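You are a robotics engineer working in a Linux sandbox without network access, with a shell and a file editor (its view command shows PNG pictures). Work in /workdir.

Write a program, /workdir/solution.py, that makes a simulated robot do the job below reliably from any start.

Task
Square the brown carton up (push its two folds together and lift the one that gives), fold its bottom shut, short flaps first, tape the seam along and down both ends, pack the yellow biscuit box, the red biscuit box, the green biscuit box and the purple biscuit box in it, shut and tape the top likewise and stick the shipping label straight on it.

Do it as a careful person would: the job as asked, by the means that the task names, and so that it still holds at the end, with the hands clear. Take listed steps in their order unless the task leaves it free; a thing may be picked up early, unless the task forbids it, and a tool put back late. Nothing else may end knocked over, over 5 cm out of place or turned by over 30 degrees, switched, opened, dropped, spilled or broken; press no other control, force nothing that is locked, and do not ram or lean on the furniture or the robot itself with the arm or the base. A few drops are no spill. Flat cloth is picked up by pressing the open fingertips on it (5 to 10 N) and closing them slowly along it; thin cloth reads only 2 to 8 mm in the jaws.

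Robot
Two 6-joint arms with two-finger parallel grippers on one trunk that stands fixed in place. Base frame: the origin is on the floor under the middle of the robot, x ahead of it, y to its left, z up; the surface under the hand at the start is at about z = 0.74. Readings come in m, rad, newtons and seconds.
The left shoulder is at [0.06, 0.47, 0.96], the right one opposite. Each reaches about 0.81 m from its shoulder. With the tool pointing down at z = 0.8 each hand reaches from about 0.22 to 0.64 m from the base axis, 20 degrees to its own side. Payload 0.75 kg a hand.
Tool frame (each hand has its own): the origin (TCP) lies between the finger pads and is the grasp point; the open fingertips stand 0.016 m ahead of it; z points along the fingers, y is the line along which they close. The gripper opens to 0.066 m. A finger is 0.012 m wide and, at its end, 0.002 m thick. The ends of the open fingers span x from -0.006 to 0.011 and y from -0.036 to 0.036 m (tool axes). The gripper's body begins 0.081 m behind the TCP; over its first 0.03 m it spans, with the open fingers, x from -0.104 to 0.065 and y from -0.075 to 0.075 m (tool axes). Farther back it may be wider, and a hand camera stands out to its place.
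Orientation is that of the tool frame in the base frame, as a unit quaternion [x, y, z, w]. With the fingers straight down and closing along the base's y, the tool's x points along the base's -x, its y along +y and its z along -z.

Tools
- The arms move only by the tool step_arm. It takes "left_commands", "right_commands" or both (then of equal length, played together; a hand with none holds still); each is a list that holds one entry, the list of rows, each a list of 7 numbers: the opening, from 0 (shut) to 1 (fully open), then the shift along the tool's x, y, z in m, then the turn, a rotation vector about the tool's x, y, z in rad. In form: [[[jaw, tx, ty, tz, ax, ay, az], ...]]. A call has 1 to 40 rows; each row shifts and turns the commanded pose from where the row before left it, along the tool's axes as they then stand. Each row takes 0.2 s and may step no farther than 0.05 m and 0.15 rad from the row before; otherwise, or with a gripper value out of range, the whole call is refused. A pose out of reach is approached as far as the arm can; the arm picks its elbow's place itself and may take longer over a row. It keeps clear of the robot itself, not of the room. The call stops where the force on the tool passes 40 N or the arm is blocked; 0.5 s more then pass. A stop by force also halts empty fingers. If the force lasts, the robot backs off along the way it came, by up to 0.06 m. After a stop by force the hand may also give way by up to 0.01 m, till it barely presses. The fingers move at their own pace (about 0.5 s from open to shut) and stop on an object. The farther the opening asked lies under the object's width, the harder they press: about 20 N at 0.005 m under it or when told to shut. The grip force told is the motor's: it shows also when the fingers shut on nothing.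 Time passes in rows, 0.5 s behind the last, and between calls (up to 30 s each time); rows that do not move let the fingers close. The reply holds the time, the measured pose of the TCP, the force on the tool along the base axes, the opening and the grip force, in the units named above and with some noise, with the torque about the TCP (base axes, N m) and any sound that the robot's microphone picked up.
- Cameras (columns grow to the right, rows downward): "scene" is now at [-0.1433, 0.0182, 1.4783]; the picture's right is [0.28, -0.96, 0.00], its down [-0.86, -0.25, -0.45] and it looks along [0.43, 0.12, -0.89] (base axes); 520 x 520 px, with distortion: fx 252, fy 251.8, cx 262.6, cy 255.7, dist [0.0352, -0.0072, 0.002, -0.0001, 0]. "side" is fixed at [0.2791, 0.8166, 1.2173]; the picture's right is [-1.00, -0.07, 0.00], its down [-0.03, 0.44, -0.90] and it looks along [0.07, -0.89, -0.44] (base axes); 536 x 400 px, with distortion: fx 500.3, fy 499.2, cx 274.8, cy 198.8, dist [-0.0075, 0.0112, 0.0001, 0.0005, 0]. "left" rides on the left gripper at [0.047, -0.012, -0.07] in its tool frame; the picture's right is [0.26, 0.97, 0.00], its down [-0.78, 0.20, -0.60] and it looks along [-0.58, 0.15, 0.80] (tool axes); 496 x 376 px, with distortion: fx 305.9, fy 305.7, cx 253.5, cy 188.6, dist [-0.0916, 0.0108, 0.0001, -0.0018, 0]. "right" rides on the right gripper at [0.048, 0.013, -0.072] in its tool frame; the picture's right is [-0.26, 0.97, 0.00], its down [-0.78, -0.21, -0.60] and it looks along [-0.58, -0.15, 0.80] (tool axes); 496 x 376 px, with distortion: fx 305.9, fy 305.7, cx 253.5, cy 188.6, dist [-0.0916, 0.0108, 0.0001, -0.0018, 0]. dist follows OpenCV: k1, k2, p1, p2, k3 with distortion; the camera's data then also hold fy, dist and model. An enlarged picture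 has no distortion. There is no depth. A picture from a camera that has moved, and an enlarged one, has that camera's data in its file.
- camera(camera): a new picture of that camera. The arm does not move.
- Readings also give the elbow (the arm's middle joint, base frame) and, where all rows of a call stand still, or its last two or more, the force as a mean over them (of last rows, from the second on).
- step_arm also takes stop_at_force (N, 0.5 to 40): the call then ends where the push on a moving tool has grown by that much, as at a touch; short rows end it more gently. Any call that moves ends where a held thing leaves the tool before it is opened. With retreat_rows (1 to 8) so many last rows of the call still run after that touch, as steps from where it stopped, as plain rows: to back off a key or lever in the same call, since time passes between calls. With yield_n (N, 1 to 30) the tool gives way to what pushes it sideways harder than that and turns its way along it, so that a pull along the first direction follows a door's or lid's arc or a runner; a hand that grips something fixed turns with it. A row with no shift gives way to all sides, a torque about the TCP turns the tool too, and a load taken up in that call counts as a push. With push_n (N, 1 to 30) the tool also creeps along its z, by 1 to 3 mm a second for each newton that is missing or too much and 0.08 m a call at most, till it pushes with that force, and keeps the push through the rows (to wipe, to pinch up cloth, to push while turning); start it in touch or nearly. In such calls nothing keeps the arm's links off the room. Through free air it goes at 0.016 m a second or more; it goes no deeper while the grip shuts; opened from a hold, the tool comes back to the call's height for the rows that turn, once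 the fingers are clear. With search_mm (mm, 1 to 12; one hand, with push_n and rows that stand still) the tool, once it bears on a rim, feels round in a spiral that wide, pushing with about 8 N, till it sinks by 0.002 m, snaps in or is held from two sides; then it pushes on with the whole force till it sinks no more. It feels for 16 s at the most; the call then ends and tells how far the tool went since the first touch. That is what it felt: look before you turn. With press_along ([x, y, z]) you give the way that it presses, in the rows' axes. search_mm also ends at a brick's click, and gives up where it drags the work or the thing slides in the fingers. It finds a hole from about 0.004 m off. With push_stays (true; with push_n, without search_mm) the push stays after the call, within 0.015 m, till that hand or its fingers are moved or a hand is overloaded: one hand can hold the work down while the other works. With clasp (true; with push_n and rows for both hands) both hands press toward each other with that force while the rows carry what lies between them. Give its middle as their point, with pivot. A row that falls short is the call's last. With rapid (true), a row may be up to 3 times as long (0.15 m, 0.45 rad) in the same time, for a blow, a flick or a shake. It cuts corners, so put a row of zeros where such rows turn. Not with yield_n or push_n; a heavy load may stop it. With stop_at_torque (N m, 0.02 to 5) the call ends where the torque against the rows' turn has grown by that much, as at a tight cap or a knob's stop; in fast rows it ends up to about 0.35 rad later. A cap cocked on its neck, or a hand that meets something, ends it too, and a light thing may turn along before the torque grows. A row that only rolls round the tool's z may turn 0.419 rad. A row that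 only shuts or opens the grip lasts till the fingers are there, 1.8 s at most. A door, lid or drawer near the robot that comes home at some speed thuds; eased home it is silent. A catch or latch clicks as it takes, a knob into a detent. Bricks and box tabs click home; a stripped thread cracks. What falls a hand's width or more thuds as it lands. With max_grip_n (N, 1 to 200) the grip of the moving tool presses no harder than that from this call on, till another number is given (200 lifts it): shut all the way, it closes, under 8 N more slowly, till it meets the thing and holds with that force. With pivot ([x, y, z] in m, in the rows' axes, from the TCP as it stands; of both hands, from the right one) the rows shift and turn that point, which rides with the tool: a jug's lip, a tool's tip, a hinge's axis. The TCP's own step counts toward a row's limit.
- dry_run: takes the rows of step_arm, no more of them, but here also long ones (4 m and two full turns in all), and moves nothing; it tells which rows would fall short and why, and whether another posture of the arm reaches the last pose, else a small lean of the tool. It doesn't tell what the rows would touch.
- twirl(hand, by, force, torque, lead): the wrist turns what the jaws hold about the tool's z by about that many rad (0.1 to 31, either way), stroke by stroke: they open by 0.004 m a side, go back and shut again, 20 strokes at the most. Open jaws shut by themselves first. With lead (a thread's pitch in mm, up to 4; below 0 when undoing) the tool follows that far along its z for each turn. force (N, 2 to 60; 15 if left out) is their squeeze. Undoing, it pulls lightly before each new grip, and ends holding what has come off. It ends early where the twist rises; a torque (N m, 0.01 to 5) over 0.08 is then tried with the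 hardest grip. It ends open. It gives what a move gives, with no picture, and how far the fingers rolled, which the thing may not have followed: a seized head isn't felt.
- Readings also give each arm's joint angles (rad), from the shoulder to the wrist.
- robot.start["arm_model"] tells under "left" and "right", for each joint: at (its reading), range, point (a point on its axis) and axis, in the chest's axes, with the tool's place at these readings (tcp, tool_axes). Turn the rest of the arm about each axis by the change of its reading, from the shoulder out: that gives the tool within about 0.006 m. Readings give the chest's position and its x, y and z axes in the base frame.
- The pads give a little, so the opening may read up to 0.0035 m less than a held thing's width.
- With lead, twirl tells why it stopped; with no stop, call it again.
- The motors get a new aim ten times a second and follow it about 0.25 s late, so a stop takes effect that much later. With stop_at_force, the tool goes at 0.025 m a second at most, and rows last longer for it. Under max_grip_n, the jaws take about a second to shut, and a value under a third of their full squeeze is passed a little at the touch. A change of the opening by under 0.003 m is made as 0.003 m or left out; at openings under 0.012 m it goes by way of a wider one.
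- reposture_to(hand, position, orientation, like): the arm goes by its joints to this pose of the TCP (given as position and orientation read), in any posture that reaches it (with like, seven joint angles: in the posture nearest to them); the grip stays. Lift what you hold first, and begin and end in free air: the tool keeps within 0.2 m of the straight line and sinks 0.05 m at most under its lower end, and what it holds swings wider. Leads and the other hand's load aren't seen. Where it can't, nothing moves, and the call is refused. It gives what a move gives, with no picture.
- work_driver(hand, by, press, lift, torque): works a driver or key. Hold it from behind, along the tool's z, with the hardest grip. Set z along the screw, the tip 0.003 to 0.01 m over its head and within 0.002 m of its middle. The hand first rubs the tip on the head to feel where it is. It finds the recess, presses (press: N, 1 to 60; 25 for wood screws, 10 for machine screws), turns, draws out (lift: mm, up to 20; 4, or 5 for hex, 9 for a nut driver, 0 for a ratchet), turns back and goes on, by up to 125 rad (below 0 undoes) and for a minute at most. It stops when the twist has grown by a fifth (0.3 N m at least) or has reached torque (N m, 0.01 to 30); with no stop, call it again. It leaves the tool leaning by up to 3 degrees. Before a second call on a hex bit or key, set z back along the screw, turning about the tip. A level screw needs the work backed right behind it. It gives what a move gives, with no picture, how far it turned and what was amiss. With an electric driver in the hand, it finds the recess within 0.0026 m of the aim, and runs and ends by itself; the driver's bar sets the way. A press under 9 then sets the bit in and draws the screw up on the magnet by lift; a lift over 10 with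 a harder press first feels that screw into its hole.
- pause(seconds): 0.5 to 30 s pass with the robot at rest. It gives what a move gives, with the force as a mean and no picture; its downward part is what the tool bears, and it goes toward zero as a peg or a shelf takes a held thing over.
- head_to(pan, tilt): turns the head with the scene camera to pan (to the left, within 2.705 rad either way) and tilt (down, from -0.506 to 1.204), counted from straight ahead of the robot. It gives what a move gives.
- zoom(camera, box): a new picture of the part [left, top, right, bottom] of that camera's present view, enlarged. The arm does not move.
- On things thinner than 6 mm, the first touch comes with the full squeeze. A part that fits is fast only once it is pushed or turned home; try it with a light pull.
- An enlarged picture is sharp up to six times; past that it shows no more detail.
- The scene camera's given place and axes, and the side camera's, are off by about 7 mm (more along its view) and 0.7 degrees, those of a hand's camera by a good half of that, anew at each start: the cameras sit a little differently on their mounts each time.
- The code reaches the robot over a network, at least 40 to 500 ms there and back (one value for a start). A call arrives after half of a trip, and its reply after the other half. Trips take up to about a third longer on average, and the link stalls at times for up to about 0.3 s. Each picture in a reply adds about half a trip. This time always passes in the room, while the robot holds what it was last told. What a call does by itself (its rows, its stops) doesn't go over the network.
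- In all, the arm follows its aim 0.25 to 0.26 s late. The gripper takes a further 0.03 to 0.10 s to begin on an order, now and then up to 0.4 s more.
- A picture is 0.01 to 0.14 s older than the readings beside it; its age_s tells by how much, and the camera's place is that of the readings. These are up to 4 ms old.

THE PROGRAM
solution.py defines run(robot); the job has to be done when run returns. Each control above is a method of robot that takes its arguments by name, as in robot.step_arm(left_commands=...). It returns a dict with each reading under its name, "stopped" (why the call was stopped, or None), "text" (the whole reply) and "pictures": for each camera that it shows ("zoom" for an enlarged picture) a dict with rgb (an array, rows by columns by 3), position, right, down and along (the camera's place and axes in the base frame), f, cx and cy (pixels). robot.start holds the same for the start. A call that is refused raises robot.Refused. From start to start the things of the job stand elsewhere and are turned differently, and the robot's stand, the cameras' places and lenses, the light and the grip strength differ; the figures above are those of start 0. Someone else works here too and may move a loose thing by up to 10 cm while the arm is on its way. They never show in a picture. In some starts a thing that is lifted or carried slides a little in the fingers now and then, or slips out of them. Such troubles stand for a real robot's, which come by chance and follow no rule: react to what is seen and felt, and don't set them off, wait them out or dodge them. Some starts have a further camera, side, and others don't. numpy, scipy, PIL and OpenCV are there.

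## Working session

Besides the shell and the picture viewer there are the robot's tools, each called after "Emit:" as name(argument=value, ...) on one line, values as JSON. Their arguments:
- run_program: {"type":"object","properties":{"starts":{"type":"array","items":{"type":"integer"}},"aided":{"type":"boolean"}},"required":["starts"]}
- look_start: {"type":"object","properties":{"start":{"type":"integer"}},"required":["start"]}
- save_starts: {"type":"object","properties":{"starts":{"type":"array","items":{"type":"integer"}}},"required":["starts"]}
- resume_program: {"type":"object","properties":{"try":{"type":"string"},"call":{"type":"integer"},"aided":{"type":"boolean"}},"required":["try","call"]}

Start 0 reads:
time_s: 0.0
left_position: [0.3459, 0.2355, 1.0164]
left_orientation: [0.0, 1.0, 0.006, -0.008]
left_ft_force: [0.2, 0.0, 0.8]
left_torque: [0.02, 0.0, -0.02]
left_opening: 0.066
left_grip_force: 0.1
left_joint angles: [0.688, 0.056, 0.0, 1.649, 0.0, 1.456, 0.686]
left_elbow: [0.1189, 0.4222, 1.2561]
right_position: [0.2816, -0.0611, 1.057]
right_orientation: [-0.004, 1.0, -0.009, -0.005]
right_ft_force: [-0.6, 0.2, 0.5]
right_torque: [-0.02, 0.02, 0.01]
right_opening: 0.066
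right_grip_force: 0.1
right_joint angles: [1.073, 0.403, 0.0, 1.019, 0.002, 1.74, 1.065]
right_elbow: [0.1421, -0.3179, 1.213]
chest position: [0.0001, -0.0002, 0.96]
chest axes: [[1.0, 0.0, 0.0], [0.0, 1.0, 0.0], [0.0, 0.0, 1.0]]
head pan, tilt: [0.279, 1.108]
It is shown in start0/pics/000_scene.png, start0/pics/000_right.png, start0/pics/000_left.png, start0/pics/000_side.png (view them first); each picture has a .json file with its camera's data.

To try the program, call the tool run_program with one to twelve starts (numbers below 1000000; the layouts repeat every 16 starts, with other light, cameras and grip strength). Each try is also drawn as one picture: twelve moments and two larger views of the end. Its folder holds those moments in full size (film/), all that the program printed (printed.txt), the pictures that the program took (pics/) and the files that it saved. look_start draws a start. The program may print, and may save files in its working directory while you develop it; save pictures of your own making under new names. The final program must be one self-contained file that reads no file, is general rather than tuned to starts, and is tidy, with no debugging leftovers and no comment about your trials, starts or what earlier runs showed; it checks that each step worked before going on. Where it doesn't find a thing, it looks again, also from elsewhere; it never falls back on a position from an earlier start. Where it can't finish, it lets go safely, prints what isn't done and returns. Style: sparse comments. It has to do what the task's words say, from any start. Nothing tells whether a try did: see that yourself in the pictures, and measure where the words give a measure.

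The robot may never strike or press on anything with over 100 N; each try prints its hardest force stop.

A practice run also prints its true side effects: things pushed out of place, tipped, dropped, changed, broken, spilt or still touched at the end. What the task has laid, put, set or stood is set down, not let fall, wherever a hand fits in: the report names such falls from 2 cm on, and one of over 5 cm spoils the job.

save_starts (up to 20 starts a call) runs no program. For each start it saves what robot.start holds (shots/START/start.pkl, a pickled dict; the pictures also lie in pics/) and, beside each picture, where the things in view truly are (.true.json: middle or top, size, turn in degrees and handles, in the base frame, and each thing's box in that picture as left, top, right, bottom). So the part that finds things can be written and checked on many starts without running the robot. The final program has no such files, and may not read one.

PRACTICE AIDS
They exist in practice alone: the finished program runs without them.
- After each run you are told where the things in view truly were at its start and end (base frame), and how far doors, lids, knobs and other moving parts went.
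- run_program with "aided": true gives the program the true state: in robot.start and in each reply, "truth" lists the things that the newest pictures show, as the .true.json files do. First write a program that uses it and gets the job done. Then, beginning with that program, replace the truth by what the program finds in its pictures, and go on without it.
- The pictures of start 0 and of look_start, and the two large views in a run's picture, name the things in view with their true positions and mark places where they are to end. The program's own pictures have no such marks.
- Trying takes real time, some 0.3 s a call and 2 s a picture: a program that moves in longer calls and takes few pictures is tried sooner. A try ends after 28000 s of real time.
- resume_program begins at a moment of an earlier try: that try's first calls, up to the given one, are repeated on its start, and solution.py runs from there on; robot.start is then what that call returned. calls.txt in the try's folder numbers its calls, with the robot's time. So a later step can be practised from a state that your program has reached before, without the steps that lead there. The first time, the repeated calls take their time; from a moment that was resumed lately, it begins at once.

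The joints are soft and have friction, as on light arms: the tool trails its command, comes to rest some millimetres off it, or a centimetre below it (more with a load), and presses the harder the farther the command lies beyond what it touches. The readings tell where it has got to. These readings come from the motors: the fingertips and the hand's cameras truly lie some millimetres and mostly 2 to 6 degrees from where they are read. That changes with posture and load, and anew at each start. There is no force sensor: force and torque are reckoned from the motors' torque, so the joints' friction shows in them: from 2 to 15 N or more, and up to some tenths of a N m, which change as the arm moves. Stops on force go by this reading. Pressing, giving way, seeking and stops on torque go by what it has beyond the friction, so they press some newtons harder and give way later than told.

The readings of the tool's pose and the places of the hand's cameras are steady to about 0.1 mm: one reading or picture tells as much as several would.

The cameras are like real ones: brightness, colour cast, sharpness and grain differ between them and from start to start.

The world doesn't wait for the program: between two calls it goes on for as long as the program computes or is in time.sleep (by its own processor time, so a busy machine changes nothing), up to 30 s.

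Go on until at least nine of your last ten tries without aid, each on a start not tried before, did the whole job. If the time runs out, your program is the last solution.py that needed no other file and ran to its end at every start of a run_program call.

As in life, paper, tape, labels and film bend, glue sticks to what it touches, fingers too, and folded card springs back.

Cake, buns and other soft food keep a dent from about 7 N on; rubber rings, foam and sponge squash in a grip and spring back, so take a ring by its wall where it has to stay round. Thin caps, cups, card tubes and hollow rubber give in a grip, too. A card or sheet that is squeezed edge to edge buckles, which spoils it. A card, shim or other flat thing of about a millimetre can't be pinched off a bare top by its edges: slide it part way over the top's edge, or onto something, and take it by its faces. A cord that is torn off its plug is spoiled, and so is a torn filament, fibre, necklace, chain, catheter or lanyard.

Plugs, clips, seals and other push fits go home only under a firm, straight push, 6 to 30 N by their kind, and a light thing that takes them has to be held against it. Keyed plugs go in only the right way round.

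```bash
cd /workdir && ls -laR . | head -50 && nproc && free -g && python3 -c "import cv2, scipy, numpy; print(cv2.__version__, scipy.__version__, numpy.__version__)"; pip list 2>/dev/null
```

```text
.:
total 16
drwxr-xr-x  4 agent agent 4096 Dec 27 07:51 .
drwxr-xr-x 22 root  root  4096 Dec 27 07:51 ..
drwxr-xr-x  2 agent agent 4096 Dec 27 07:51 pics
drwxr-xr-x  3 agent agent 4096 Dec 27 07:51 start0

./pics:
total 8
drwxr-xr-x 2 agent agent 4096 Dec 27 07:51 .
drwxr-xr-x 4 agent agent 4096 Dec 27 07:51 ..

./start0:
total 12
drwxr-xr-x 3 agent agent 4096 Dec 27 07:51 .
drwxr-xr-x 4 agent agent 4096 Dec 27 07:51 ..
drwxr-xr-x 2 agent agent 4096 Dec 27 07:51 pics

./start0/pics:
total 1240
drwxr-xr-x 2 agent agent   4096 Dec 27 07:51 .
drwxr-xr-x 3 agent agent   4096 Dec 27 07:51 ..
-rw-r--r-- 1 agent agent    277 Jan  1  1970 000_left.json
-rw-r--r-- 1 agent agent 285645 Jan  1  1970 000_left.png
-rw-r--r-- 1 agent agent    280 Jan  1  1970 000_right.json
-rw-r--r-- 1 agent agent 249693 Jan  1  1970 000_right.png
-rw-r--r-- 1 agent agent    276 Jan  1  1970 000_scene.json
-rw-r--r-- 1 agent agent 377710 Jan  1  1970 000_scene.png
-rw-r--r-- 1 agent agent    277 Jan  1  1970 000_side.json
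-rw-r--r-- 1 agent agent 326798 Jan  1  1970 000_side.png
2
               total        used        free      shared  buff/cache   available
Mem:               3           0           3           0           0           3
Swap:              0           0           0
4.12.0 1.16.1 2.3.5
```

View /workdir/start0/pics/000_scene.png

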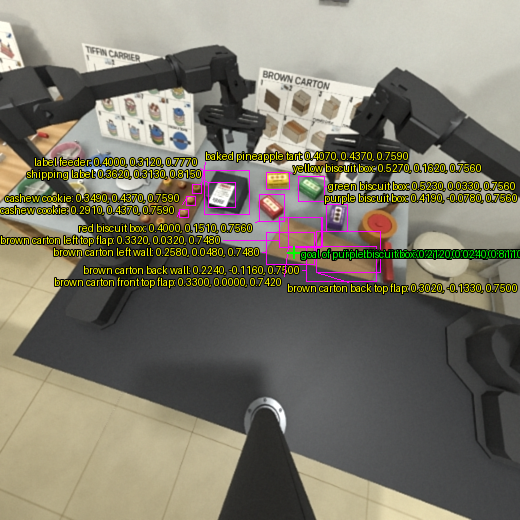

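View /workdir/start0/pics/000_side.png

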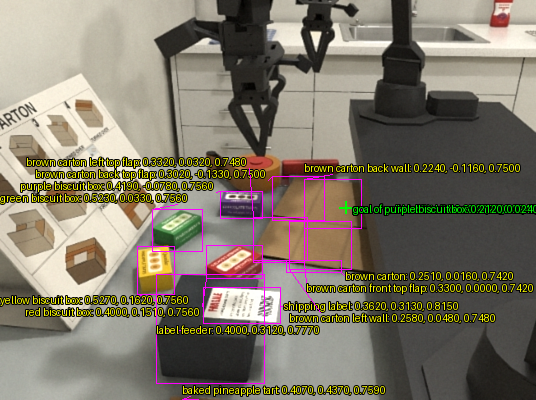

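View /workdir/start0/pics/000_left.png

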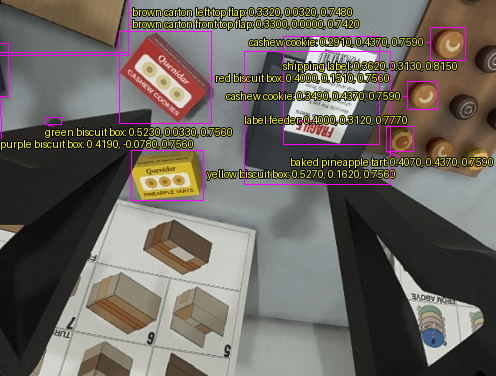

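View /workdir/start0/pics/000_right.png

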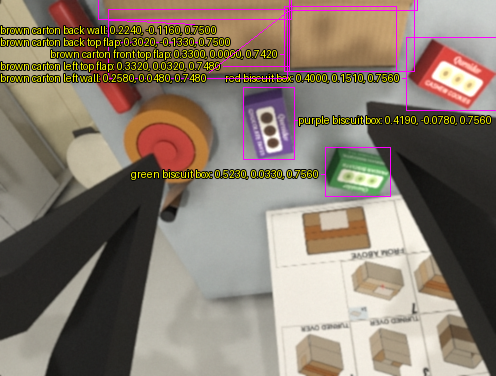

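Emit:
save_starts(starts=[0,1,2,3,4,5,6,7,8,9,10,11,12,13,14,15])

```text
shots/0: start.pkl, pics/000_scene.true.json, pics/000_right.true.json, pics/000_left.true.json, pics/000_side.true.json
shots/1: start.pkl, pics/000_scene.true.json, pics/000_right.true.json, pics/000_left.true.json, pics/000_side.true.json
shots/2: start.pkl, pics/000_scene.true.json, pics/000_right.true.json, pics/000_left.true.json, pics/000_side.true.json
shots/3: start.pkl, pics/000_scene.true.json, pics/000_right.true.json, pics/000_left.true.json, pics/000_side.true.json
shots/4: start.pkl, pics/000_scene.true.json, pics/000_right.true.json, pics/000_left.true.json, pics/000_side.true.json
shots/5: start.pkl, pics/000_scene.true.json, pics/000_right.true.json, pics/000_left.true.json, pics/000_side.true.json
shots/6: start.pkl, pics/000_scene.true.json, pics/000_right.true.json, pics/000_left.true.json, pics/000_side.true.json
shots/7: start.pkl, pics/000_scene.true.json, pics/000_right.true.json, pics/000_left.true.json, pics/000_side.true.json
shots/8: start.pkl, pics/000_scene.true.json, pics/000_right.true.json, pics/000_left.true.json, pics/000_side.true.json
shots/9: start.pkl, pics/000_scene.true.json, pics/000_right.true.json, pics/000_left.true.json, pics/000_side.true.json
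shots/10: start.pkl, pics/000_scene.true.json, pics/000_right.true.json, pics/000_left.true.json, pics/000_side.true.json
shots/11: start.pkl, pics/000_scene.true.json, pics/000_right.true.json, pics/000_left.true.json, pics/000_side.true.json
shots/12: start.pkl, pics/000_scene.true.json, pics/000_right.true.json, pics/000_left.true.json, pics/000_side.true.json
shots/13: start.pkl, pics/000_scene.true.json, pics/000_right.true.json, pics/000_left.true.json, pics/000_side.true.json
shots/14: start.pkl, pics/000_scene.true.json, pics/000_right.true.json, pics/000_left.true.json, pics/000_side.true.json
shots/15: start.pkl, pics/000_scene.true.json, pics/000_right.true.json, pics/000_left.true.json, pics/000_side.true.json
```

```bash
cd /workdir && cat start0/pics/*.json; ls -R shots | head -40; cat shots/0/pics/*scene*.true.json
```

```text
{"position": [0.2992, 0.2214, 1.0877], "right": [-0.2536, 0.9672, 0.0152], "down": [0.7843, 0.1963, 0.5886], "along": [0.5663, 0.1612, -0.8083], "f": 305.9, "cx": 253.5, "cy": 188.6, "fy": 305.7, "dist": [-0.0916, 0.0108, 0.0001, -0.0018, 0], "model": "radial", "age_s": 0.022}{"position": [0.2344, -0.0477, 1.1294], "right": [0.2493, 0.9682, -0.0201], "down": [0.7828, -0.1892, 0.5929], "along": [0.5703, -0.1635, -0.8051], "f": 305.9, "cx": 253.5, "cy": 188.6, "fy": 305.7, "dist": [-0.0916, 0.0108, 0.0001, -0.0018, 0], "model": "radial", "age_s": 0.035}{"position": [-0.1433, 0.0182, 1.4783], "right": [0.2752, -0.9614, 0.0], "down": [-0.8601, -0.2462, -0.4468], "along": [0.4295, 0.123, -0.8946], "f": 252.0, "cx": 262.6, "cy": 255.7, "fy": 251.8, "dist": [0.0352, -0.0072, 0.002, -0.0001, 0], "model": "radial", "age_s": 0.044}{"position": [0.2791, 0.8166, 1.2173], "right": [-0.9973, -0.0732, 0.0], "down": [-0.0325, 0.4426, -0.8962], "along":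 [0.0656, -0.8937, -0.4437], "f": 500.3, "cx": 274.8, "cy": 198.8, "fy": 499.2, "dist": [-0.0075, 0.0112, 0.0001, 0.0005, 0], "model": "radial", "age_s": 0.077}shots:
0
1
10
11
12
13
14
15
2
3
4
5
6
7
8
9

shots/0:
pics
start.pkl

shots/0/pics:
000_left.json
000_left.png
000_left.true.json
000_right.json
000_right.png
000_right.true.json
000_scene.json
000_scene.png
000_scene.true.json
000_side.json
000_side.png
000_side.true.json

shots/1:
pics
start.pkl

{"time_s": 0.0, "things": [{"name": "brown carton", "centre": [0.251, 0.016, 0.742], "size": [0.2, 0.091, 0.004], "yaw": -102.0, "tilt": 0, "foot_top_z": [0.74, 0.743]}, {"name": "yellow biscuit box", "centre": [0.527, 0.162, 0.756], "size": [0.08, 0.05, 0.033], "yaw": 110.0, "tilt": 0, "foot_top_z": [0.74, 0.773], "box": [266, 172, 289, 189]}, {"name": "brown carton inside", "top": [0.212, 0.024, 0.811], "size": [0.188, 0.123], "yaw": -102.0}, {"name": "red biscuit box", "centre": [0.4, 0.151, 0.756], "size": [0.08, 0.05, 0.033], "yaw": 57.0, "tilt": 0, "foot_top_z": [0.74, 0.773], "box": [259, 194, 284, 221]}, {"name": "green biscuit box", "centre": [0.523, 0.033, 0.756], "size": [0.08, 0.05, 0.033], "yaw": -115.0, "tilt": 0, "foot_top_z": [0.74, 0.773], "box": [298, 176, 324, 201]}, {"name": "purple biscuit box", "centre": [0.419, -0.078, 0.756], "size": [0.08, 0.05, 0.033], "yaw": 0.0, "tilt": 0, "foot_top_z": [0.74, 0.773], "box": [326, 204, 347, 231]}, {"name": "shipping label", "centre": [0.362, 0.313, 0.815], "size": [0.06, 0.09, 0.0], "yaw": -91.0, "tilt": 0, "foot_top_z": [0.814, 0.816], "box": [208, 182, 235, 207]}, {"name": "label feeder", "centre": [0.4, 0.312, 0.777], "size": [0.12, 0.118, 0.075], "yaw": -91.0, "tilt": 0, "foot_top_z": [0.74, 0.815], "box": [204, 170, 249, 214]}, {"name": "brown carton back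 top flap", "centre": [0.302, -0.133, 0.75], "handles": [[0.328, -0.138, 0.75]], "moves": "turns", "axis": [0.2, 0.98, 0.0], "pivot": [0.269, -0.126, 0.75], "now": 0.0, "shut_open": [90.0, 0.0], "box": [316, 231, 380, 272]}, {"name": "brown carton back wall", "centre": [0.224, -0.116, 0.75], "moves": "turns", "axis": [-0.98, 0.2, 0.0], "pivot": [0.204, -0.214, 0.748], "now": 178.0, "shut_open": [90.0, 0.0], "box": [306, 246, 376, 281]}, {"name": "brown carton front top flap", "centre": [0.33, 0.0, 0.742], "handles": [[0.355, -0.006, 0.742]], "moves": "turns", "axis": [-0.2, -0.98, 0.0], "pivot": [0.296, 0.007, 0.742], "now": 0.0, "shut_open": [90.0, 0.0], "box": [288, 217, 322, 246]}, {"name": "brown carton left top flap", "centre": [0.332, 0.032, 0.748], "handles": [[0.358, 0.027, 0.748]], "moves": "turns", "axis": [0.2, 0.98, -0.03], "pivot": [0.299, 0.039, 0.748], "now": 0.0, "shut_open": [90.0, 0.0], "box": [279, 217, 321, 247]}, {"name": "brown carton left wall", "centre": [0.258, 0.048, 0.748], "moves": "turns", "axis": [-0.98, 0.2, 0.0], "pivot": [0.244, -0.018, 0.749], "now": 2.0, "shut_open": [90.0, 0.0], "box": [266, 232, 314, 264]}, {"name": "cashew cookie", "centre": [0.349, 0.437, 0.759], "size": [0.029, 0.029, 0.021], "yaw": 51.0, "tilt": 0, "foot_top_z": [0.748, 0.769], "box": [186, 196, 195, 205]}, {"name": "cashew cookie", "centre": [0.291, 0.437, 0.759], "size": [0.029, 0.029, 0.021], "yaw": 4.0, "tilt": 0, "foot_top_z": [0.748, 0.769], "box": [179, 209, 188, 217]}, {"name": "baked pineapple tart", "centre": [0.407, 0.437, 0.759], "size": [0.029, 0.029, 0.021], "yaw": -43.0, "tilt": 0, "foot_top_z": [0.748, 0.769], "box": [192, 184, 201, 193]}]}
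```

```bash
cd /workdir && python3 -c "
import pickle, json, numpy as np
d=pickle.load(open('shots/0/start.pkl','rb'))
for k,v in d.items():
    if k=='pictures':
        for c,p in v.items(): print(c,{a:(b.shape if hasattr(b,'shape') else b) for a,b in p.items()})
    else: print(k,':',v)
"
python3 - <<'E'
import json,glob
for s in range(16):
    th={}
    for f in glob.glob(f'/workdir/shots/{s}/pics/*.true.json'):
        for t in json.load(open(f))['things']:
            th[t['name']]=t
    print('---',s, sorted(x.split('/')[-1] for x in glob.glob(f'/workdir/shots/{s}/pics/*.png')))
    for n,t in th.items():
        if 'carton' in n and n not in('brown carton','brown carton inside'): continue
        print('  ',n,t.get('centre',t.get('top')),t.get('size'),t.get('yaw'))
E
```

```text
stopped : None
text : time_s: 0.0
left_position: [0.3459, 0.2355, 1.0164]
left_orientation: [0.0, 1.0, 0.006, -0.008]
left_ft_force: [0.2, 0.0, 0.8]
left_torque: [0.02, 0.0, -0.02]
left_opening: 0.066
left_grip_force: 0.1
left_joint angles: [0.688, 0.056, 0.0, 1.649, 0.0, 1.456, 0.686]
left_elbow: [0.1189, 0.4222, 1.2561]
right_position: [0.2816, -0.0611, 1.057]
right_orientation: [-0.004, 1.0, -0.009, -0.005]
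right_ft_force: [-0.6, 0.2, 0.5]
right_torque: [-0.02, 0.02, 0.01]
right_opening: 0.066
right_grip_force: 0.1
right_joint angles: [1.073, 0.403, 0.0, 1.019, 0.002, 1.74, 1.065]
right_elbow: [0.1421, -0.3179, 1.213]
chest position: [0.0001, -0.0002, 0.96]
chest axes: [[1.0, 0.0, 0.0], [0.0, 1.0, 0.0], [0.0, 0.0, 1.0]]
head pan, tilt: [0.279, 1.108]
time_s : 0.0
left_position : [0.3459, 0.2355, 1.0164]
left_orientation : [0.0, 1.0, 0.006, -0.008]
left_ft_force : [0.2, 0.0, 0.8]
left_torque : [0.02, 0.0, -0.02]
left_opening : 0.066
left_grip_force : 0.1
left_joint angles : [0.688, 0.056, 0.0, 1.649, 0.0, 1.456, 0.686]
left_elbow : [0.1189, 0.4222, 1.2561]
right_position : [0.2816, -0.0611, 1.057]
right_orientation : [-0.004, 1.0, -0.009, -0.005]
right_ft_force : [-0.6, 0.2, 0.5]
right_torque : [-0.02, 0.02, 0.01]
right_opening : 0.066
right_grip_force : 0.1
right_joint angles : [1.073, 0.403, 0.0, 1.019, 0.002, 1.74, 1.065]
right_elbow : [0.1421, -0.3179, 1.213]
chest position : [0.0001, -0.0002, 0.96]
chest axes : [[1.0, 0.0, 0.0], [0.0, 1.0, 0.0], [0.0, 0.0, 1.0]]
head pan, tilt : [0.279, 1.108]
scene {'position': (3,), 'right': (3,), 'down': (3,), 'along': (3,), 'f': 252.0, 'cx': 262.6, 'cy': 255.7, 'fy': 251.8, 'dist': (5,), 'model': 'radial', 'age_s': 0.044, 'rgb': (520, 520, 3)}
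right {'position': (3,), 'right': (3,), 'down': (3,), 'along': (3,), 'f': 305.9, 'cx': 253.5, 'cy': 188.6, 'fy': 305.7, 'dist': (5,), 'model': 'radial', 'age_s': 0.035, 'rgb': (376, 496, 3)}
left {'position': (3,), 'right': (3,), 'down': (3,), 'along': (3,), 'f': 305.9, 'cx': 253.5, 'cy': 188.6, 'fy': 305.7, 'dist': (5,), 'model': 'radial', 'age_s': 0.022, 'rgb': (376, 496, 3)}
side {'position': (3,), 'right': (3,), 'down': (3,), 'along': (3,), 'f': 500.3, 'cx': 274.8, 'cy': 198.8, 'fy': 499.2, 'dist': (5,), 'model': 'radial', 'age_s': 0.077, 'rgb': (400, 536, 3)}
arm_model : {'left': {'at': [0.68714, 0.05637, 0.0, 1.64899, 0.00052, 1.45613, 0.68539], 'range': [[-3.05433, 3.05433], [-1.81514, 1.22173], [0.0, 0.0], [0.03491, 3.10669], [-3.05433, 3.05433], [-1.8326, 2.19911], [-3.05433, 3.05433]], 'point': [[0.06, 0.47, -0.048], [0.06, 0.47, 0.0], [0.06, 0.47, 0.0], [0.119, 0.4216, 0.2962], [0.2722, 0.2958, 0.2693], [0.3488, 0.233, 0.2559], [0.3472, 0.2343, 0.1512]], 'axis': [[0.0, 0.0, -1.0], [0.6343, 0.773, 0.0], [0.0, 0.0, 0.0], [0.6343, 0.773, 0.0], [-0.7661, 0.6286, 0.1342], [0.6343, 0.7731, -0.0005], [0.0158, -0.0122, 0.9998]], 'slides': [False, False, False, False, False, False, False], 'tcp': [0.3458, 0.2354, 0.0562], 'tool_axes': [[-0.9999, 0.0008, 0.015], [0.0009, 0.9999, 0.0122], [-0.015, 0.0122, -0.9998]]}, 'right': {'at': [1.07355, 0.40352, 0.0, 1.01962, 0.00157, 1.74009, 1.06465], 'range': [[-3.05433, 3.05433], [-1.81514, 1.22173], [0.0, 0.0], [0.03491, 3.10669], [-3.05433, 3.05433], [-1.8326, 2.19911], [-3.05433, 3.05433]], 'point': [[0.06, -0.47, -0.0481], [0.06, -0.47, 0.0], [0.06, -0.47, 0.0], [0.1423, -0.3183, 0.2525], [0.2366, -0.1445, 0.282], [0.2838, -0.0575, 0.2967], [0.2826, -0.0594, 0.192]], 'axis': [[0.0, 0.0, 1.0], [-0.8789, 0.4769, 0.0], [0.0, 0.0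, 0.0], [-0.8789, 0.4769, 0.0], [0.4717, 0.8694, 0.1472], [-0.879, 0.4767, 0.0016], [-0.0116, -0.0181, -0.9998]], 'slides': [False, False, False, False, False, False, False], 'tcp': [0.2816, -0.0612, 0.097], 'tool_axes': [[-0.9999, -0.0084, 0.011], [-0.0086, 0.9998, -0.018], [-0.0108, -0.0181, -0.9998]]}}
--- 0 ['000_left.png', '000_right.png', '000_scene.png', '000_side.png']
   brown carton [0.251, 0.016, 0.742] [0.2, 0.091, 0.004] -102.0
   yellow biscuit box [0.527, 0.162, 0.756] [0.08, 0.05, 0.033] 110.0
   brown carton inside [0.212, 0.024, 0.811] [0.188, 0.123] -102.0
   red biscuit box [0.4, 0.151, 0.756] [0.08, 0.05, 0.033] 57.0
   green biscuit box [0.523, 0.033, 0.756] [0.08, 0.05, 0.033] -115.0
   purple biscuit box [0.419, -0.078, 0.756] [0.08, 0.05, 0.033] 0.0
   shipping label [0.362, 0.313, 0.815] [0.06, 0.09, 0.0] -91.0
   label feeder [0.4, 0.312, 0.777] [0.12, 0.118, 0.075] -91.0
   cashew cookie [0.291, 0.437, 0.759] [0.029, 0.029, 0.021] 4.0
   baked pineapple tart [0.407, 0.437, 0.759] [0.029, 0.029, 0.021] -43.0
--- 1 ['000_left.png', '000_right.png', '000_scene.png', '000_side.png']
   brown carton [0.295, -0.024, 0.742] [0.2, 0.091, 0.004] -98.0
   yellow biscuit box [0.493, 0.064, 0.756] [0.08, 0.05, 0.033] -78.0
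   brown carton inside [0.256, -0.019, 0.811] [0.188, 0.123] -98.0
   red biscuit box [0.543, -0.03, 0.756] [0.08, 0.05, 0.033] 8.0
   green biscuit box [0.464, -0.177, 0.756] [0.08, 0.05, 0.033] -4.0
   purple biscuit box [0.566, -0.171, 0.756] [0.08, 0.05, 0.033] 99.0
   shipping label [0.4, 0.187, 0.815] [0.06, 0.09, 0.0] -91.0
   red tape gun [0.401, -0.329, 0.769] [0.307, 0.125, 0.058] -2.0
   label feeder [0.438, 0.187, 0.777] [0.12, 0.118, 0.075] -91.0
--- 2 ['000_left.png', '000_right.png', '000_scene.png', '000_side.png']
   brown carton [0.364, -0.065, 0.742] [0.2, 0.091, 0.004] -101.0
   yellow biscuit box [0.561, -0.026, 0.756] [0.08, 0.05, 0.033] -134.0
   brown carton inside [0.325, -0.057, 0.811] [0.188, 0.123] -101.0
   red biscuit box [0.371, 0.125, 0.756] [0.08, 0.05, 0.033] -65.0
   green biscuit box [0.526, -0.167, 0.756] [0.08, 0.05, 0.033] -2.0
   purple biscuit box [0.511, -0.259, 0.756] [0.08, 0.05, 0.033] 1.0
   shipping label [0.496, 0.124, 0.815] [0.06, 0.09, 0.0] -85.0
   cashew cookie [0.399, 0.287, 0.759] [0.029, 0.029, 0.021] 51.0
   chocolate tart [0.283, 0.287, 0.759] [0.029, 0.029, 0.021] -90.0
   label feeder [0.533, 0.127, 0.777] [0.12, 0.118, 0.075] -85.0
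--- 3 ['000_left.png', '000_right.png', '000_scene.png', '000_side.png']
   brown carton [0.33, 0.002, 0.742] [0.2, 0.091, 0.004] -90.0
   yellow biscuit box [0.529, 0.051, 0.756] [0.08, 0.05, 0.033] -179.0
   brown carton inside [0.29, 0.002, 0.811] [0.188, 0.123] -90.0
   red biscuit box [0.515, -0.021, 0.756] [0.08, 0.05, 0.033] -1.0
   green biscuit box [0.515, -0.105, 0.756] [0.08, 0.05, 0.033] 1.0
   purple biscuit box [0.541, -0.204, 0.756] [0.08, 0.05, 0.033] 139.0
   shipping label [0.433, 0.2, 0.815] [0.06, 0.09, 0.0] -90.0
   red tape gun [0.383, -0.327, 0.769] [0.307, 0.125, 0.058] 0.0
--- 4 ['000_left.png', '000_right.png', '000_scene.png', '000_side.png']
   brown carton [0.38, -0.048, 0.742] [0.2, 0.091, 0.004] -90.0
   yellow biscuit box [0.381, 0.138, 0.756] [0.08, 0.05, 0.033] 106.0
   brown carton inside [0.34, -0.048, 0.811] [0.188, 0.123] -90.0
   red biscuit box [0.577, -0.03, 0.756] [0.08, 0.05, 0.033] 4.0
   green biscuit box [0.578, -0.138, 0.756] [0.08, 0.05, 0.033] 176.0
   purple biscuit box [0.565, -0.239, 0.756] [0.08, 0.05, 0.033] -2.0
   shipping label [0.483, 0.15, 0.815] [0.06, 0.09, 0.0] -90.0
   red tape gun [0.434, -0.377, 0.769] [0.307, 0.125, 0.058] 0.0
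   chocolate tart [0.333, 0.287, 0.759] [0.029, 0.029, 0.021] -90.0
   cashew cookie [0.391, 0.287, 0.759] [0.029, 0.029, 0.021] 4.0
   label feeder [0.521, 0.15, 0.777] [0.12, 0.118, 0.075] -90.0
--- 5 ['000_left.png', '000_right.png', '000_scene.png', '000_side.png']
   brown carton [0.33, -0.098, 0.742] [0.2, 0.091, 0.004] -90.0
   yellow biscuit box [0.515, -0.037, 0.756] [0.08, 0.05, 0.033] 2.0
   brown carton inside [0.29, -0.098, 0.811] [0.188, 0.123] -90.0
   red biscuit box [0.515, -0.121, 0.756] [0.08, 0.05, 0.033] -1.0
   green biscuit box [0.515, -0.205, 0.756] [0.08, 0.05, 0.033] 1.0
   purple biscuit box [0.498, -0.303, 0.756] [0.08, 0.05, 0.033] 60.0
   shipping label [0.433, 0.1, 0.815] [0.06, 0.09, 0.0] -90.0
   red tape gun [0.383, -0.427, 0.769] [0.307, 0.125, 0.058] 0.0
   label feeder [0.471, 0.1, 0.777] [0.12, 0.118, 0.075] -90.0
--- 6 ['000_left.png', '000_right.png', '000_scene.png', '000_side.png']
   yellow biscuit box [0.523, 0.175, 0.756] [0.08, 0.05, 0.033] 85.0
   brown carton inside [0.331, -0.008, 0.811] [0.188, 0.123] -114.0
   red biscuit box [0.538, 0.074, 0.756] [0.08, 0.05, 0.033] -81.0
   green biscuit box [0.541, -0.07, 0.756] [0.08, 0.05, 0.033] -31.0
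   purple biscuit box [0.534, -0.194, 0.756] [0.08, 0.05, 0.033] -35.0
   shipping label [0.345, 0.192, 0.815] [0.06, 0.09, 0.0] -82.0
   label feeder [0.382, 0.197, 0.777] [0.12, 0.118, 0.075] -82.0
   cashew cookie [0.399, 0.337, 0.759] [0.029, 0.029, 0.021] 51.0
   chocolate tart [0.283, 0.337, 0.759] [0.029, 0.029, 0.021] -90.0
   baked pineapple tart [0.457, 0.337, 0.759] [0.029, 0.029, 0.021] -43.0
--- 7 ['000_left.png', '000_right.png', '000_scene.png', '000_side.png']
   brown carton [0.325, -0.01, 0.742] [0.2, 0.091, 0.004] -97.0
   yellow biscuit box [0.514, 0.019, 0.756] [0.08, 0.05, 0.033] 14.0
   brown carton inside [0.286, -0.005, 0.811] [0.188, 0.123] -97.0
   red biscuit box [0.551, -0.077, 0.756] [0.08, 0.05, 0.033] 19.0
   green biscuit box [0.513, -0.158, 0.756] [0.08, 0.05, 0.033] 5.0
   purple biscuit box [0.552, -0.249, 0.756] [0.08, 0.05, 0.033] -69.0
   shipping label [0.49, 0.141, 0.815] [0.06, 0.09, 0.0] -67.0
   label feeder [0.525, 0.156, 0.777] [0.12, 0.118, 0.075] -67.0
   cashew cookie [0.399, 0.287, 0.759] [0.029, 0.029, 0.021] 51.0
   chocolate tart [0.283, 0.287, 0.759] [0.029, 0.029, 0.021] -90.0
--- 8 ['000_left.png', '000_right.png', '000_scene.png', '000_side.png']
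   brown carton [0.3, 0.022, 0.742] [0.2, 0.091, 0.004] -78.0
   yellow biscuit box [0.351, 0.206, 0.756] [0.08, 0.05, 0.033] 88.0
   brown carton inside [0.261, 0.013, 0.811] [0.188, 0.123] -78.0
   red biscuit box [0.521, 0.059, 0.756] [0.08, 0.05, 0.033] 8.0
   green biscuit box [0.512, -0.09, 0.756] [0.08, 0.05, 0.033] 178.0
   purple biscuit box [0.556, -0.197, 0.756] [0.08, 0.05, 0.033] -39.0
   shipping label [0.478, 0.17, 0.815] [0.06, 0.09, 0.0] -79.0
   label feeder [0.515, 0.178, 0.777] [0.12, 0.118, 0.075] -79.0
   cashew cookie [0.399, 0.337, 0.759] [0.029, 0.029, 0.021] 51.0
   chocolate tart [0.283, 0.337, 0.759] [0.029, 0.029, 0.021] -90.0
   baked pineapple tart [0.457, 0.337, 0.759] [0.029, 0.029, 0.021] -43.0
--- 9 ['000_left.png', '000_right.png', '000_scene.png', '000_side.png']
   brown carton [0.333, -0.03, 0.742] [0.2, 0.091, 0.004] -92.0
   yellow biscuit box [0.448, 0.117, 0.756] [0.08, 0.05, 0.033] -18.0
   brown carton inside [0.294, -0.028, 0.811] [0.188, 0.123] -92.0
   red biscuit box [0.585, 0.002, 0.756] [0.08, 0.05, 0.033] 97.0
   green biscuit box [0.578, -0.109, 0.756] [0.08, 0.05, 0.033] 19.0
   purple biscuit box [0.591, -0.203, 0.756] [0.08, 0.05, 0.033] -3.0
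   shipping label [0.541, 0.221, 0.815] [0.06, 0.09, 0.0] -87.0
   red tape gun [0.446, -0.322, 0.769] [0.307, 0.125, 0.058] 4.0
--- 10 ['000_left.png', '000_right.png', '000_scene.png', '000_side.png']
   brown carton [0.335, -0.001, 0.742] [0.2, 0.091, 0.004] -83.0
   yellow biscuit box [0.562, 0.095, 0.756] [0.08, 0.05, 0.033] 179.0
   brown carton inside [0.295, -0.005, 0.811] [0.188, 0.123] -83.0
   red biscuit box [0.645, 0.204, 0.756] [0.08, 0.05, 0.033] 90.0
   green biscuit box [0.542, -0.033, 0.756] [0.08, 0.05, 0.033] 80.0
   purple biscuit box [0.574, -0.139, 0.756] [0.08, 0.05, 0.033] 3.0
   shipping label [0.47, 0.246, 0.815] [0.06, 0.09, 0.0] -92.0
   label feeder [0.507, 0.245, 0.777] [0.12, 0.118, 0.075] -92.0
   red tape gun [0.49, -0.255, 0.769] [0.307, 0.125, 0.058] -4.0
--- 11 ['000_left.png', '000_right.png', '000_scene.png', '000_side.png']
   brown carton [0.316, -0.116, 0.742] [0.2, 0.091, 0.004] -103.0
   yellow biscuit box [0.323, 0.062, 0.756] [0.08, 0.05, 0.033] -27.0
   brown carton inside [0.278, -0.107, 0.811] [0.188, 0.123] -103.0
   red biscuit box [0.526, -0.102, 0.756] [0.08, 0.05, 0.033] -23.0
   green biscuit box [0.531, -0.201, 0.756] [0.08, 0.05, 0.033] -23.0
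   purple biscuit box [0.451, -0.306, 0.756] [0.08, 0.05, 0.033] 47.0
   shipping label [0.483, 0.1, 0.815] [0.06, 0.09, 0.0] -83.0
   red tape gun [0.353, -0.439, 0.769] [0.307, 0.125, 0.058] 1.0
   label feeder [0.521, 0.105, 0.777] [0.12, 0.118, 0.075] -83.0
   cashew cookie [0.399, 0.237, 0.759] [0.029, 0.029, 0.021] 51.0
   chocolate tart [0.283, 0.237, 0.759] [0.029, 0.029, 0.021] -90.0
--- 12 ['000_left.png', '000_right.png', '000_scene.png', '000_side.png']
   yellow biscuit box [0.565, 0.163, 0.756] [0.08, 0.05, 0.033] 2.0
   brown carton inside [0.34, 0.102, 0.811] [0.188, 0.123] -90.0
   red biscuit box [0.565, 0.079, 0.756] [0.08, 0.05, 0.033] -1.0
   green biscuit box [0.565, -0.005, 0.756] [0.08, 0.05, 0.033] 1.0
   purple biscuit box [0.552, -0.08, 0.756] [0.08, 0.05, 0.033] 15.0
   shipping label [0.483, 0.3, 0.815] [0.06, 0.09, 0.0] -90.0
   red tape gun [0.434, -0.227, 0.769] [0.307, 0.125, 0.058] 0.0
--- 13 ['000_left.png', '000_right.png', '000_scene.png', '000_side.png']
   brown carton [0.386, -0.029, 0.742] [0.2, 0.091, 0.004] -95.0
   yellow biscuit box [0.396, 0.13, 0.756] [0.08, 0.05, 0.033] -12.0
   brown carton inside [0.347, -0.025, 0.811] [0.188, 0.123] -95.0
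   red biscuit box [0.569, -0.09, 0.756] [0.08, 0.05, 0.033] -87.0
   green biscuit box [0.568, -0.182, 0.756] [0.08, 0.05, 0.033] -11.0
   purple biscuit box [0.569, -0.263, 0.756] [0.08, 0.05, 0.033] -7.0
   shipping label [0.521, 0.156, 0.815] [0.06, 0.09, 0.0] -126.0
   cashew cookie [0.449, 0.287, 0.759] [0.029, 0.029, 0.021] 51.0
   label feeder [0.551, 0.134, 0.777] [0.12, 0.118, 0.075] -126.0
   chocolate tart [0.391, 0.345, 0.759] [0.029, 0.029, 0.021] -43.0
   baked pineapple tart [0.507, 0.287, 0.759] [0.029, 0.029, 0.021] -43.0
--- 14 ['000_left.png', '000_right.png', '000_scene.png', '000_side.png']
   yellow biscuit box [0.601, 0.156, 0.756] [0.08, 0.05, 0.033] -3.0
   brown carton inside [0.312, 0.117, 0.811] [0.188, 0.123] -85.0
   red biscuit box [0.565, 0.079, 0.756] [0.08, 0.05, 0.033] -1.0
   green biscuit box [0.576, -0.008, 0.756] [0.08, 0.05, 0.033] 27.0
   purple biscuit box [0.583, -0.091, 0.756] [0.08, 0.05, 0.033] -177.0
   shipping label [0.535, 0.295, 0.815] [0.06, 0.09, 0.0] -99.0
   cashew cookie [0.391, 0.437, 0.759] [0.029, 0.029, 0.021] 4.0
   label feeder [0.572, 0.29, 0.777] [0.12, 0.118, 0.075] -99.0
   baked pineapple tart [0.507, 0.437, 0.759] [0.029, 0.029, 0.021] -43.0
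--- 15 ['000_left.png', '000_right.png', '000_scene.png', '000_side.png']
   brown carton [0.287, 0.097, 0.742] [0.2, 0.091, 0.004] -64.0
   yellow biscuit box [0.284, 0.282, 0.756] [0.08, 0.05, 0.033] -77.0
   brown carton inside [0.251, 0.08, 0.811] [0.188, 0.123] -64.0
   red biscuit box [0.523, 0.06, 0.756] [0.08, 0.05, 0.033] 114.0
   green biscuit box [0.538, -0.086, 0.756] [0.08, 0.05, 0.033] 123.0
   purple biscuit box [0.477, 0.183, 0.756] [0.08, 0.05, 0.033] 13.0
   shipping label [0.493, 0.319, 0.815] [0.06, 0.09, 0.0] -92.0
   red tape gun [0.375, -0.229, 0.769] [0.307, 0.125, 0.058] 1.0
```

```bash
cd /workdir && mkdir -p tmp && python3 - <<'E'
from PIL import Image
for part in range(4):
    W=Image.new('RGB',(1560,1560))
    ims=[]
    W=Image.new('RGB',(1600,1200))
    for i in range(4):
        s=part*4+i
        im=Image.open(f'shots/{s}/pics/000_scene.png').crop((120,50,520,350)).resize((800,600),Image.LANCZOS)
        W.paste(im,((i%2)*800,(i//2)*600))
    W.save(f'tmp/scenes{part}.png')
E
```

```text
(no output)
```

View /workdir/tmp/scenes0.png

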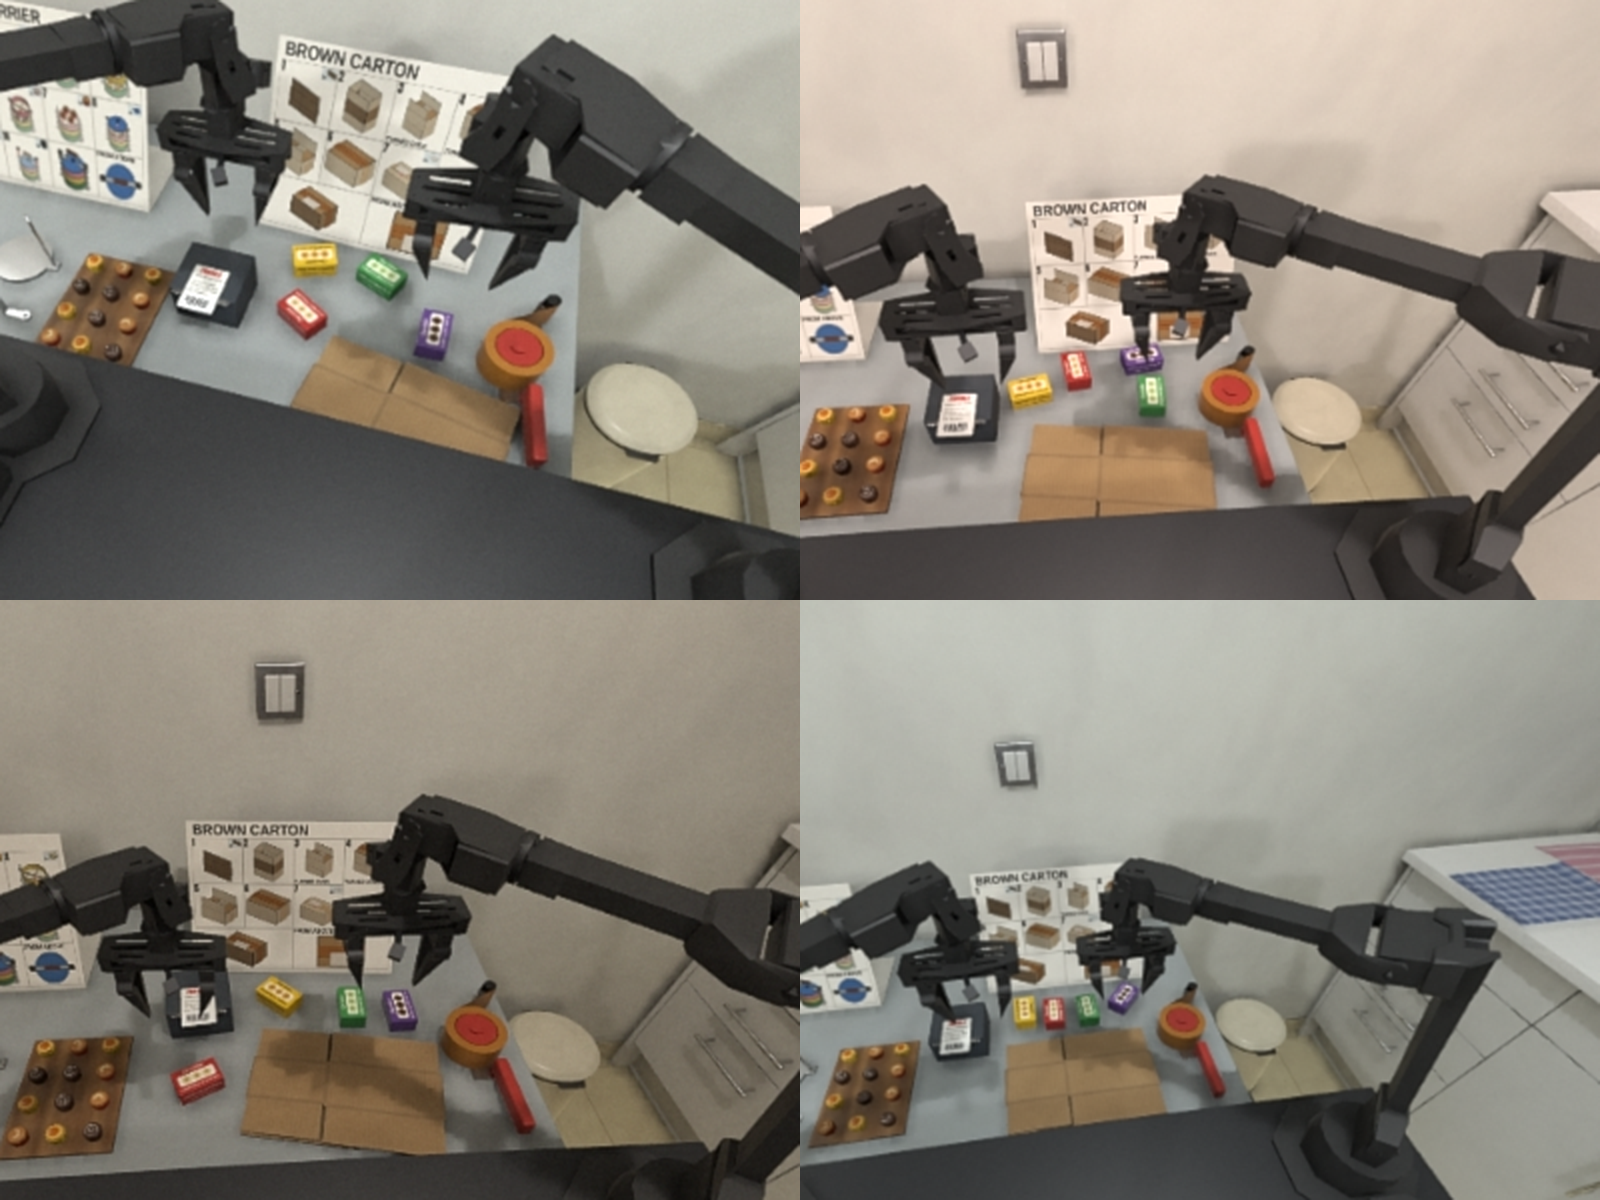

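```bash
cd /workdir && python3 - <<'E'
from PIL import Image, ImageDraw
W=Image.new('RGB',(1600,1050))
for i in range(12):
    s=4+i
    im=Image.open(f'shots/{s}/pics/000_scene.png').crop((120,100,480,415)).resize((400,350),Image.LANCZOS)
    ImageDraw.Draw(im).text((5,5),str(s),fill=(255,0,0))
    W.paste(im,((i%4)*400,(i//4)*350))
W.save(f'tmp/scenes.png')
E
python3 - <<'E'
import pickle
for s in range(16):
    d=pickle.load(open(f'/workdir/shots/{s}/start.pkl','rb'))
    p=d['pictures']
    print(s,d['left_position'],d['right_position'],d['chest position'],d['head pan, tilt'],p['scene']['position'],p['scene']['f'],p['scene']['rgb'].shape,p['left']['f'],p['left']['rgb'].shape,p['side']['position'],p['side']['f'])
E
```

```text
0 [0.3459, 0.2355, 1.0164] [0.2816, -0.0611, 1.057] [0.0001, -0.0002, 0.96] [0.279, 1.108] [-0.1433  0.0182  1.4783] 252.0 (520, 520, 3) 305.9 (376, 496, 3) [0.2791 0.8166 1.2173] 500.3
1 [0.2703, 0.1053, 1.0608] [0.3176, -0.1554, 1.0377] [0.0002, -0.0, 0.9598] [-0.066, 0.911] [-0.1272 -0.0052  1.4928] 238.2 (520, 520, 3) 305.9 (376, 496, 3) [0.3211 0.7466 1.2358] 534.1
2 [0.3321, 0.1192, 0.9969] [0.3179, -0.1541, 1.053] [0.0, 0.0001, 0.9601] [-0.063, 0.846] [-0.1234 -0.0052  1.4981] 252.1 (520, 520, 3) 305.9 (376, 496, 3) [ 0.1151 -0.8098  1.0333] 534.1
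3 [0.2733, 0.0957, 1.0669] [0.3243, -0.1396, 1.0295] [-0.0001, 0.0, 0.9601] [-0.162, 0.855] [-0.1249 -0.0133  1.4972] 194.9 (520, 520, 3) 305.9 (376, 496, 3) [ 0.1908 -0.7562  1.1893] 517.4
4 [0.3225, 0.1467, 1.0262] [0.4304, -0.262, 1.0019] [0.0, 0.0001, 0.96] [0.19, 0.969] [-0.1322  0.0144  1.4882] 206.6 (520, 520, 3) 305.9 (376, 496, 3) [0.2647 0.7054 1.1854] 534.1
5 [0.2853, 0.0469, 1.056] [0.3421, -0.2394, 1.0419] [-0.0, -0.0, 0.9599] [-0.105, 0.829] [-0.1227 -0.0088  1.4994] 248.3 (520, 520, 3) 305.9 (376, 496, 3) [0.085  0.6178 1.1416] 534.1
6 [0.3242, 0.1425, 1.0039] [0.3341, -0.708, 1.0565] [-0.0, -0.0001, 0.96] [-0.218, 1.025] [-0.1363 -0.0156  1.4841] 194.1 (520, 520, 3) 305.9 (376, 496, 3) [ 0.0638 -1.1434  1.0938] 534.1
7 [0.3356, 0.1099, 0.9929] [0.3448, -0.2365, 1.0628] [0.0, -0.0, 0.9601] [-0.035, 0.813] [-0.1214 -0.003   1.5009] 241.2 (520, 520, 3) 305.9 (376, 496, 3) [0.0972 0.6394 1.24  ] 525.4
8 [0.3666, 0.2006, 1.0413] [0.3277, -0.1314, 1.0454] [-0.0, -0.0, 0.9599] [0.016, 0.843] [-1.2310e-01  1.3000e-03  1.4983e+00] 225.8 (520, 520, 3) 305.9 (376, 496, 3) [0.0861 0.7261 1.2294] 534.1
9 [0.3335, 0.1187, 1.0511] [0.3243, -0.1391, 1.0291] [-0.0, 0.0001, 0.9599] [0.007, 1.026] [-1.348e-01  5.000e-04  1.484e+00] 260.9 (520, 520, 3) 305.9 (376, 496, 3) [0.2534 0.7455 1.2566] 534.1
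10 [0.3762, 0.18, 0.9734] [0.3903, -0.1466, 0.977] [-0.0, -0.0001, 0.9599] [0.098, 0.766] [-0.1193  0.0086  1.505 ] 257.7 (520, 520, 3) 305.9 (376, 496, 3) [0.1642 0.8183 1.1221] 530.8
11 [0.346, 0.0684, 1.0157] [0.3514, -0.3031, 1.0154] [-0.0001, -0.0, 0.96] [-0.244, 0.932] [-0.1307 -0.0191  1.4912] 227.9 (520, 520, 3) 305.9 (376, 496, 3) [0.1374 0.6148 1.2096] 534.1
12 [0.306, 0.1784, 1.0698] [0.3432, -0.0769, 0.9924] [0.0, 0.0001, 0.96] [0.223, 0.791] [-0.1223  0.0193  1.5028] 196.3 (520, 520, 3) 305.9 (376, 496, 3) [ 0.2308 -0.6784  1.0768] 514.7
13 [0.3884, 0.1533, 0.9722] [0.3031, -0.7388, 1.0269] [0.0001, -0.0001, 0.96] [-0.04, 1.045] [-0.1362 -0.0028  1.4826] 246.2 (520, 520, 3) 305.9 (376, 496, 3) [0.144  0.6255 1.0832] 534.1
14 [0.4314, 0.3356, 0.9911] [0.3481, -0.0485, 0.9934] [-0.0, 0.0, 0.9599] [0.003, 0.707] [-1.1610e-01  4.0000e-04  1.5102e+00] 199.0 (520, 520, 3) 305.9 (376, 496, 3) [ 0.0542 -0.6401  1.1529] 489.9
15 [0.442, 0.3822, 1.0652] [0.3484, -0.0447, 0.9667] [0.0001, 0.0, 0.9602] [-0.012, 0.942] [-1.2900e-01 -1.0000e-03  1.4903e+00] 211.1 (520, 520, 3) 305.9 (376, 496, 3) [0.1574 1.2522 1.1874] 534.1
```

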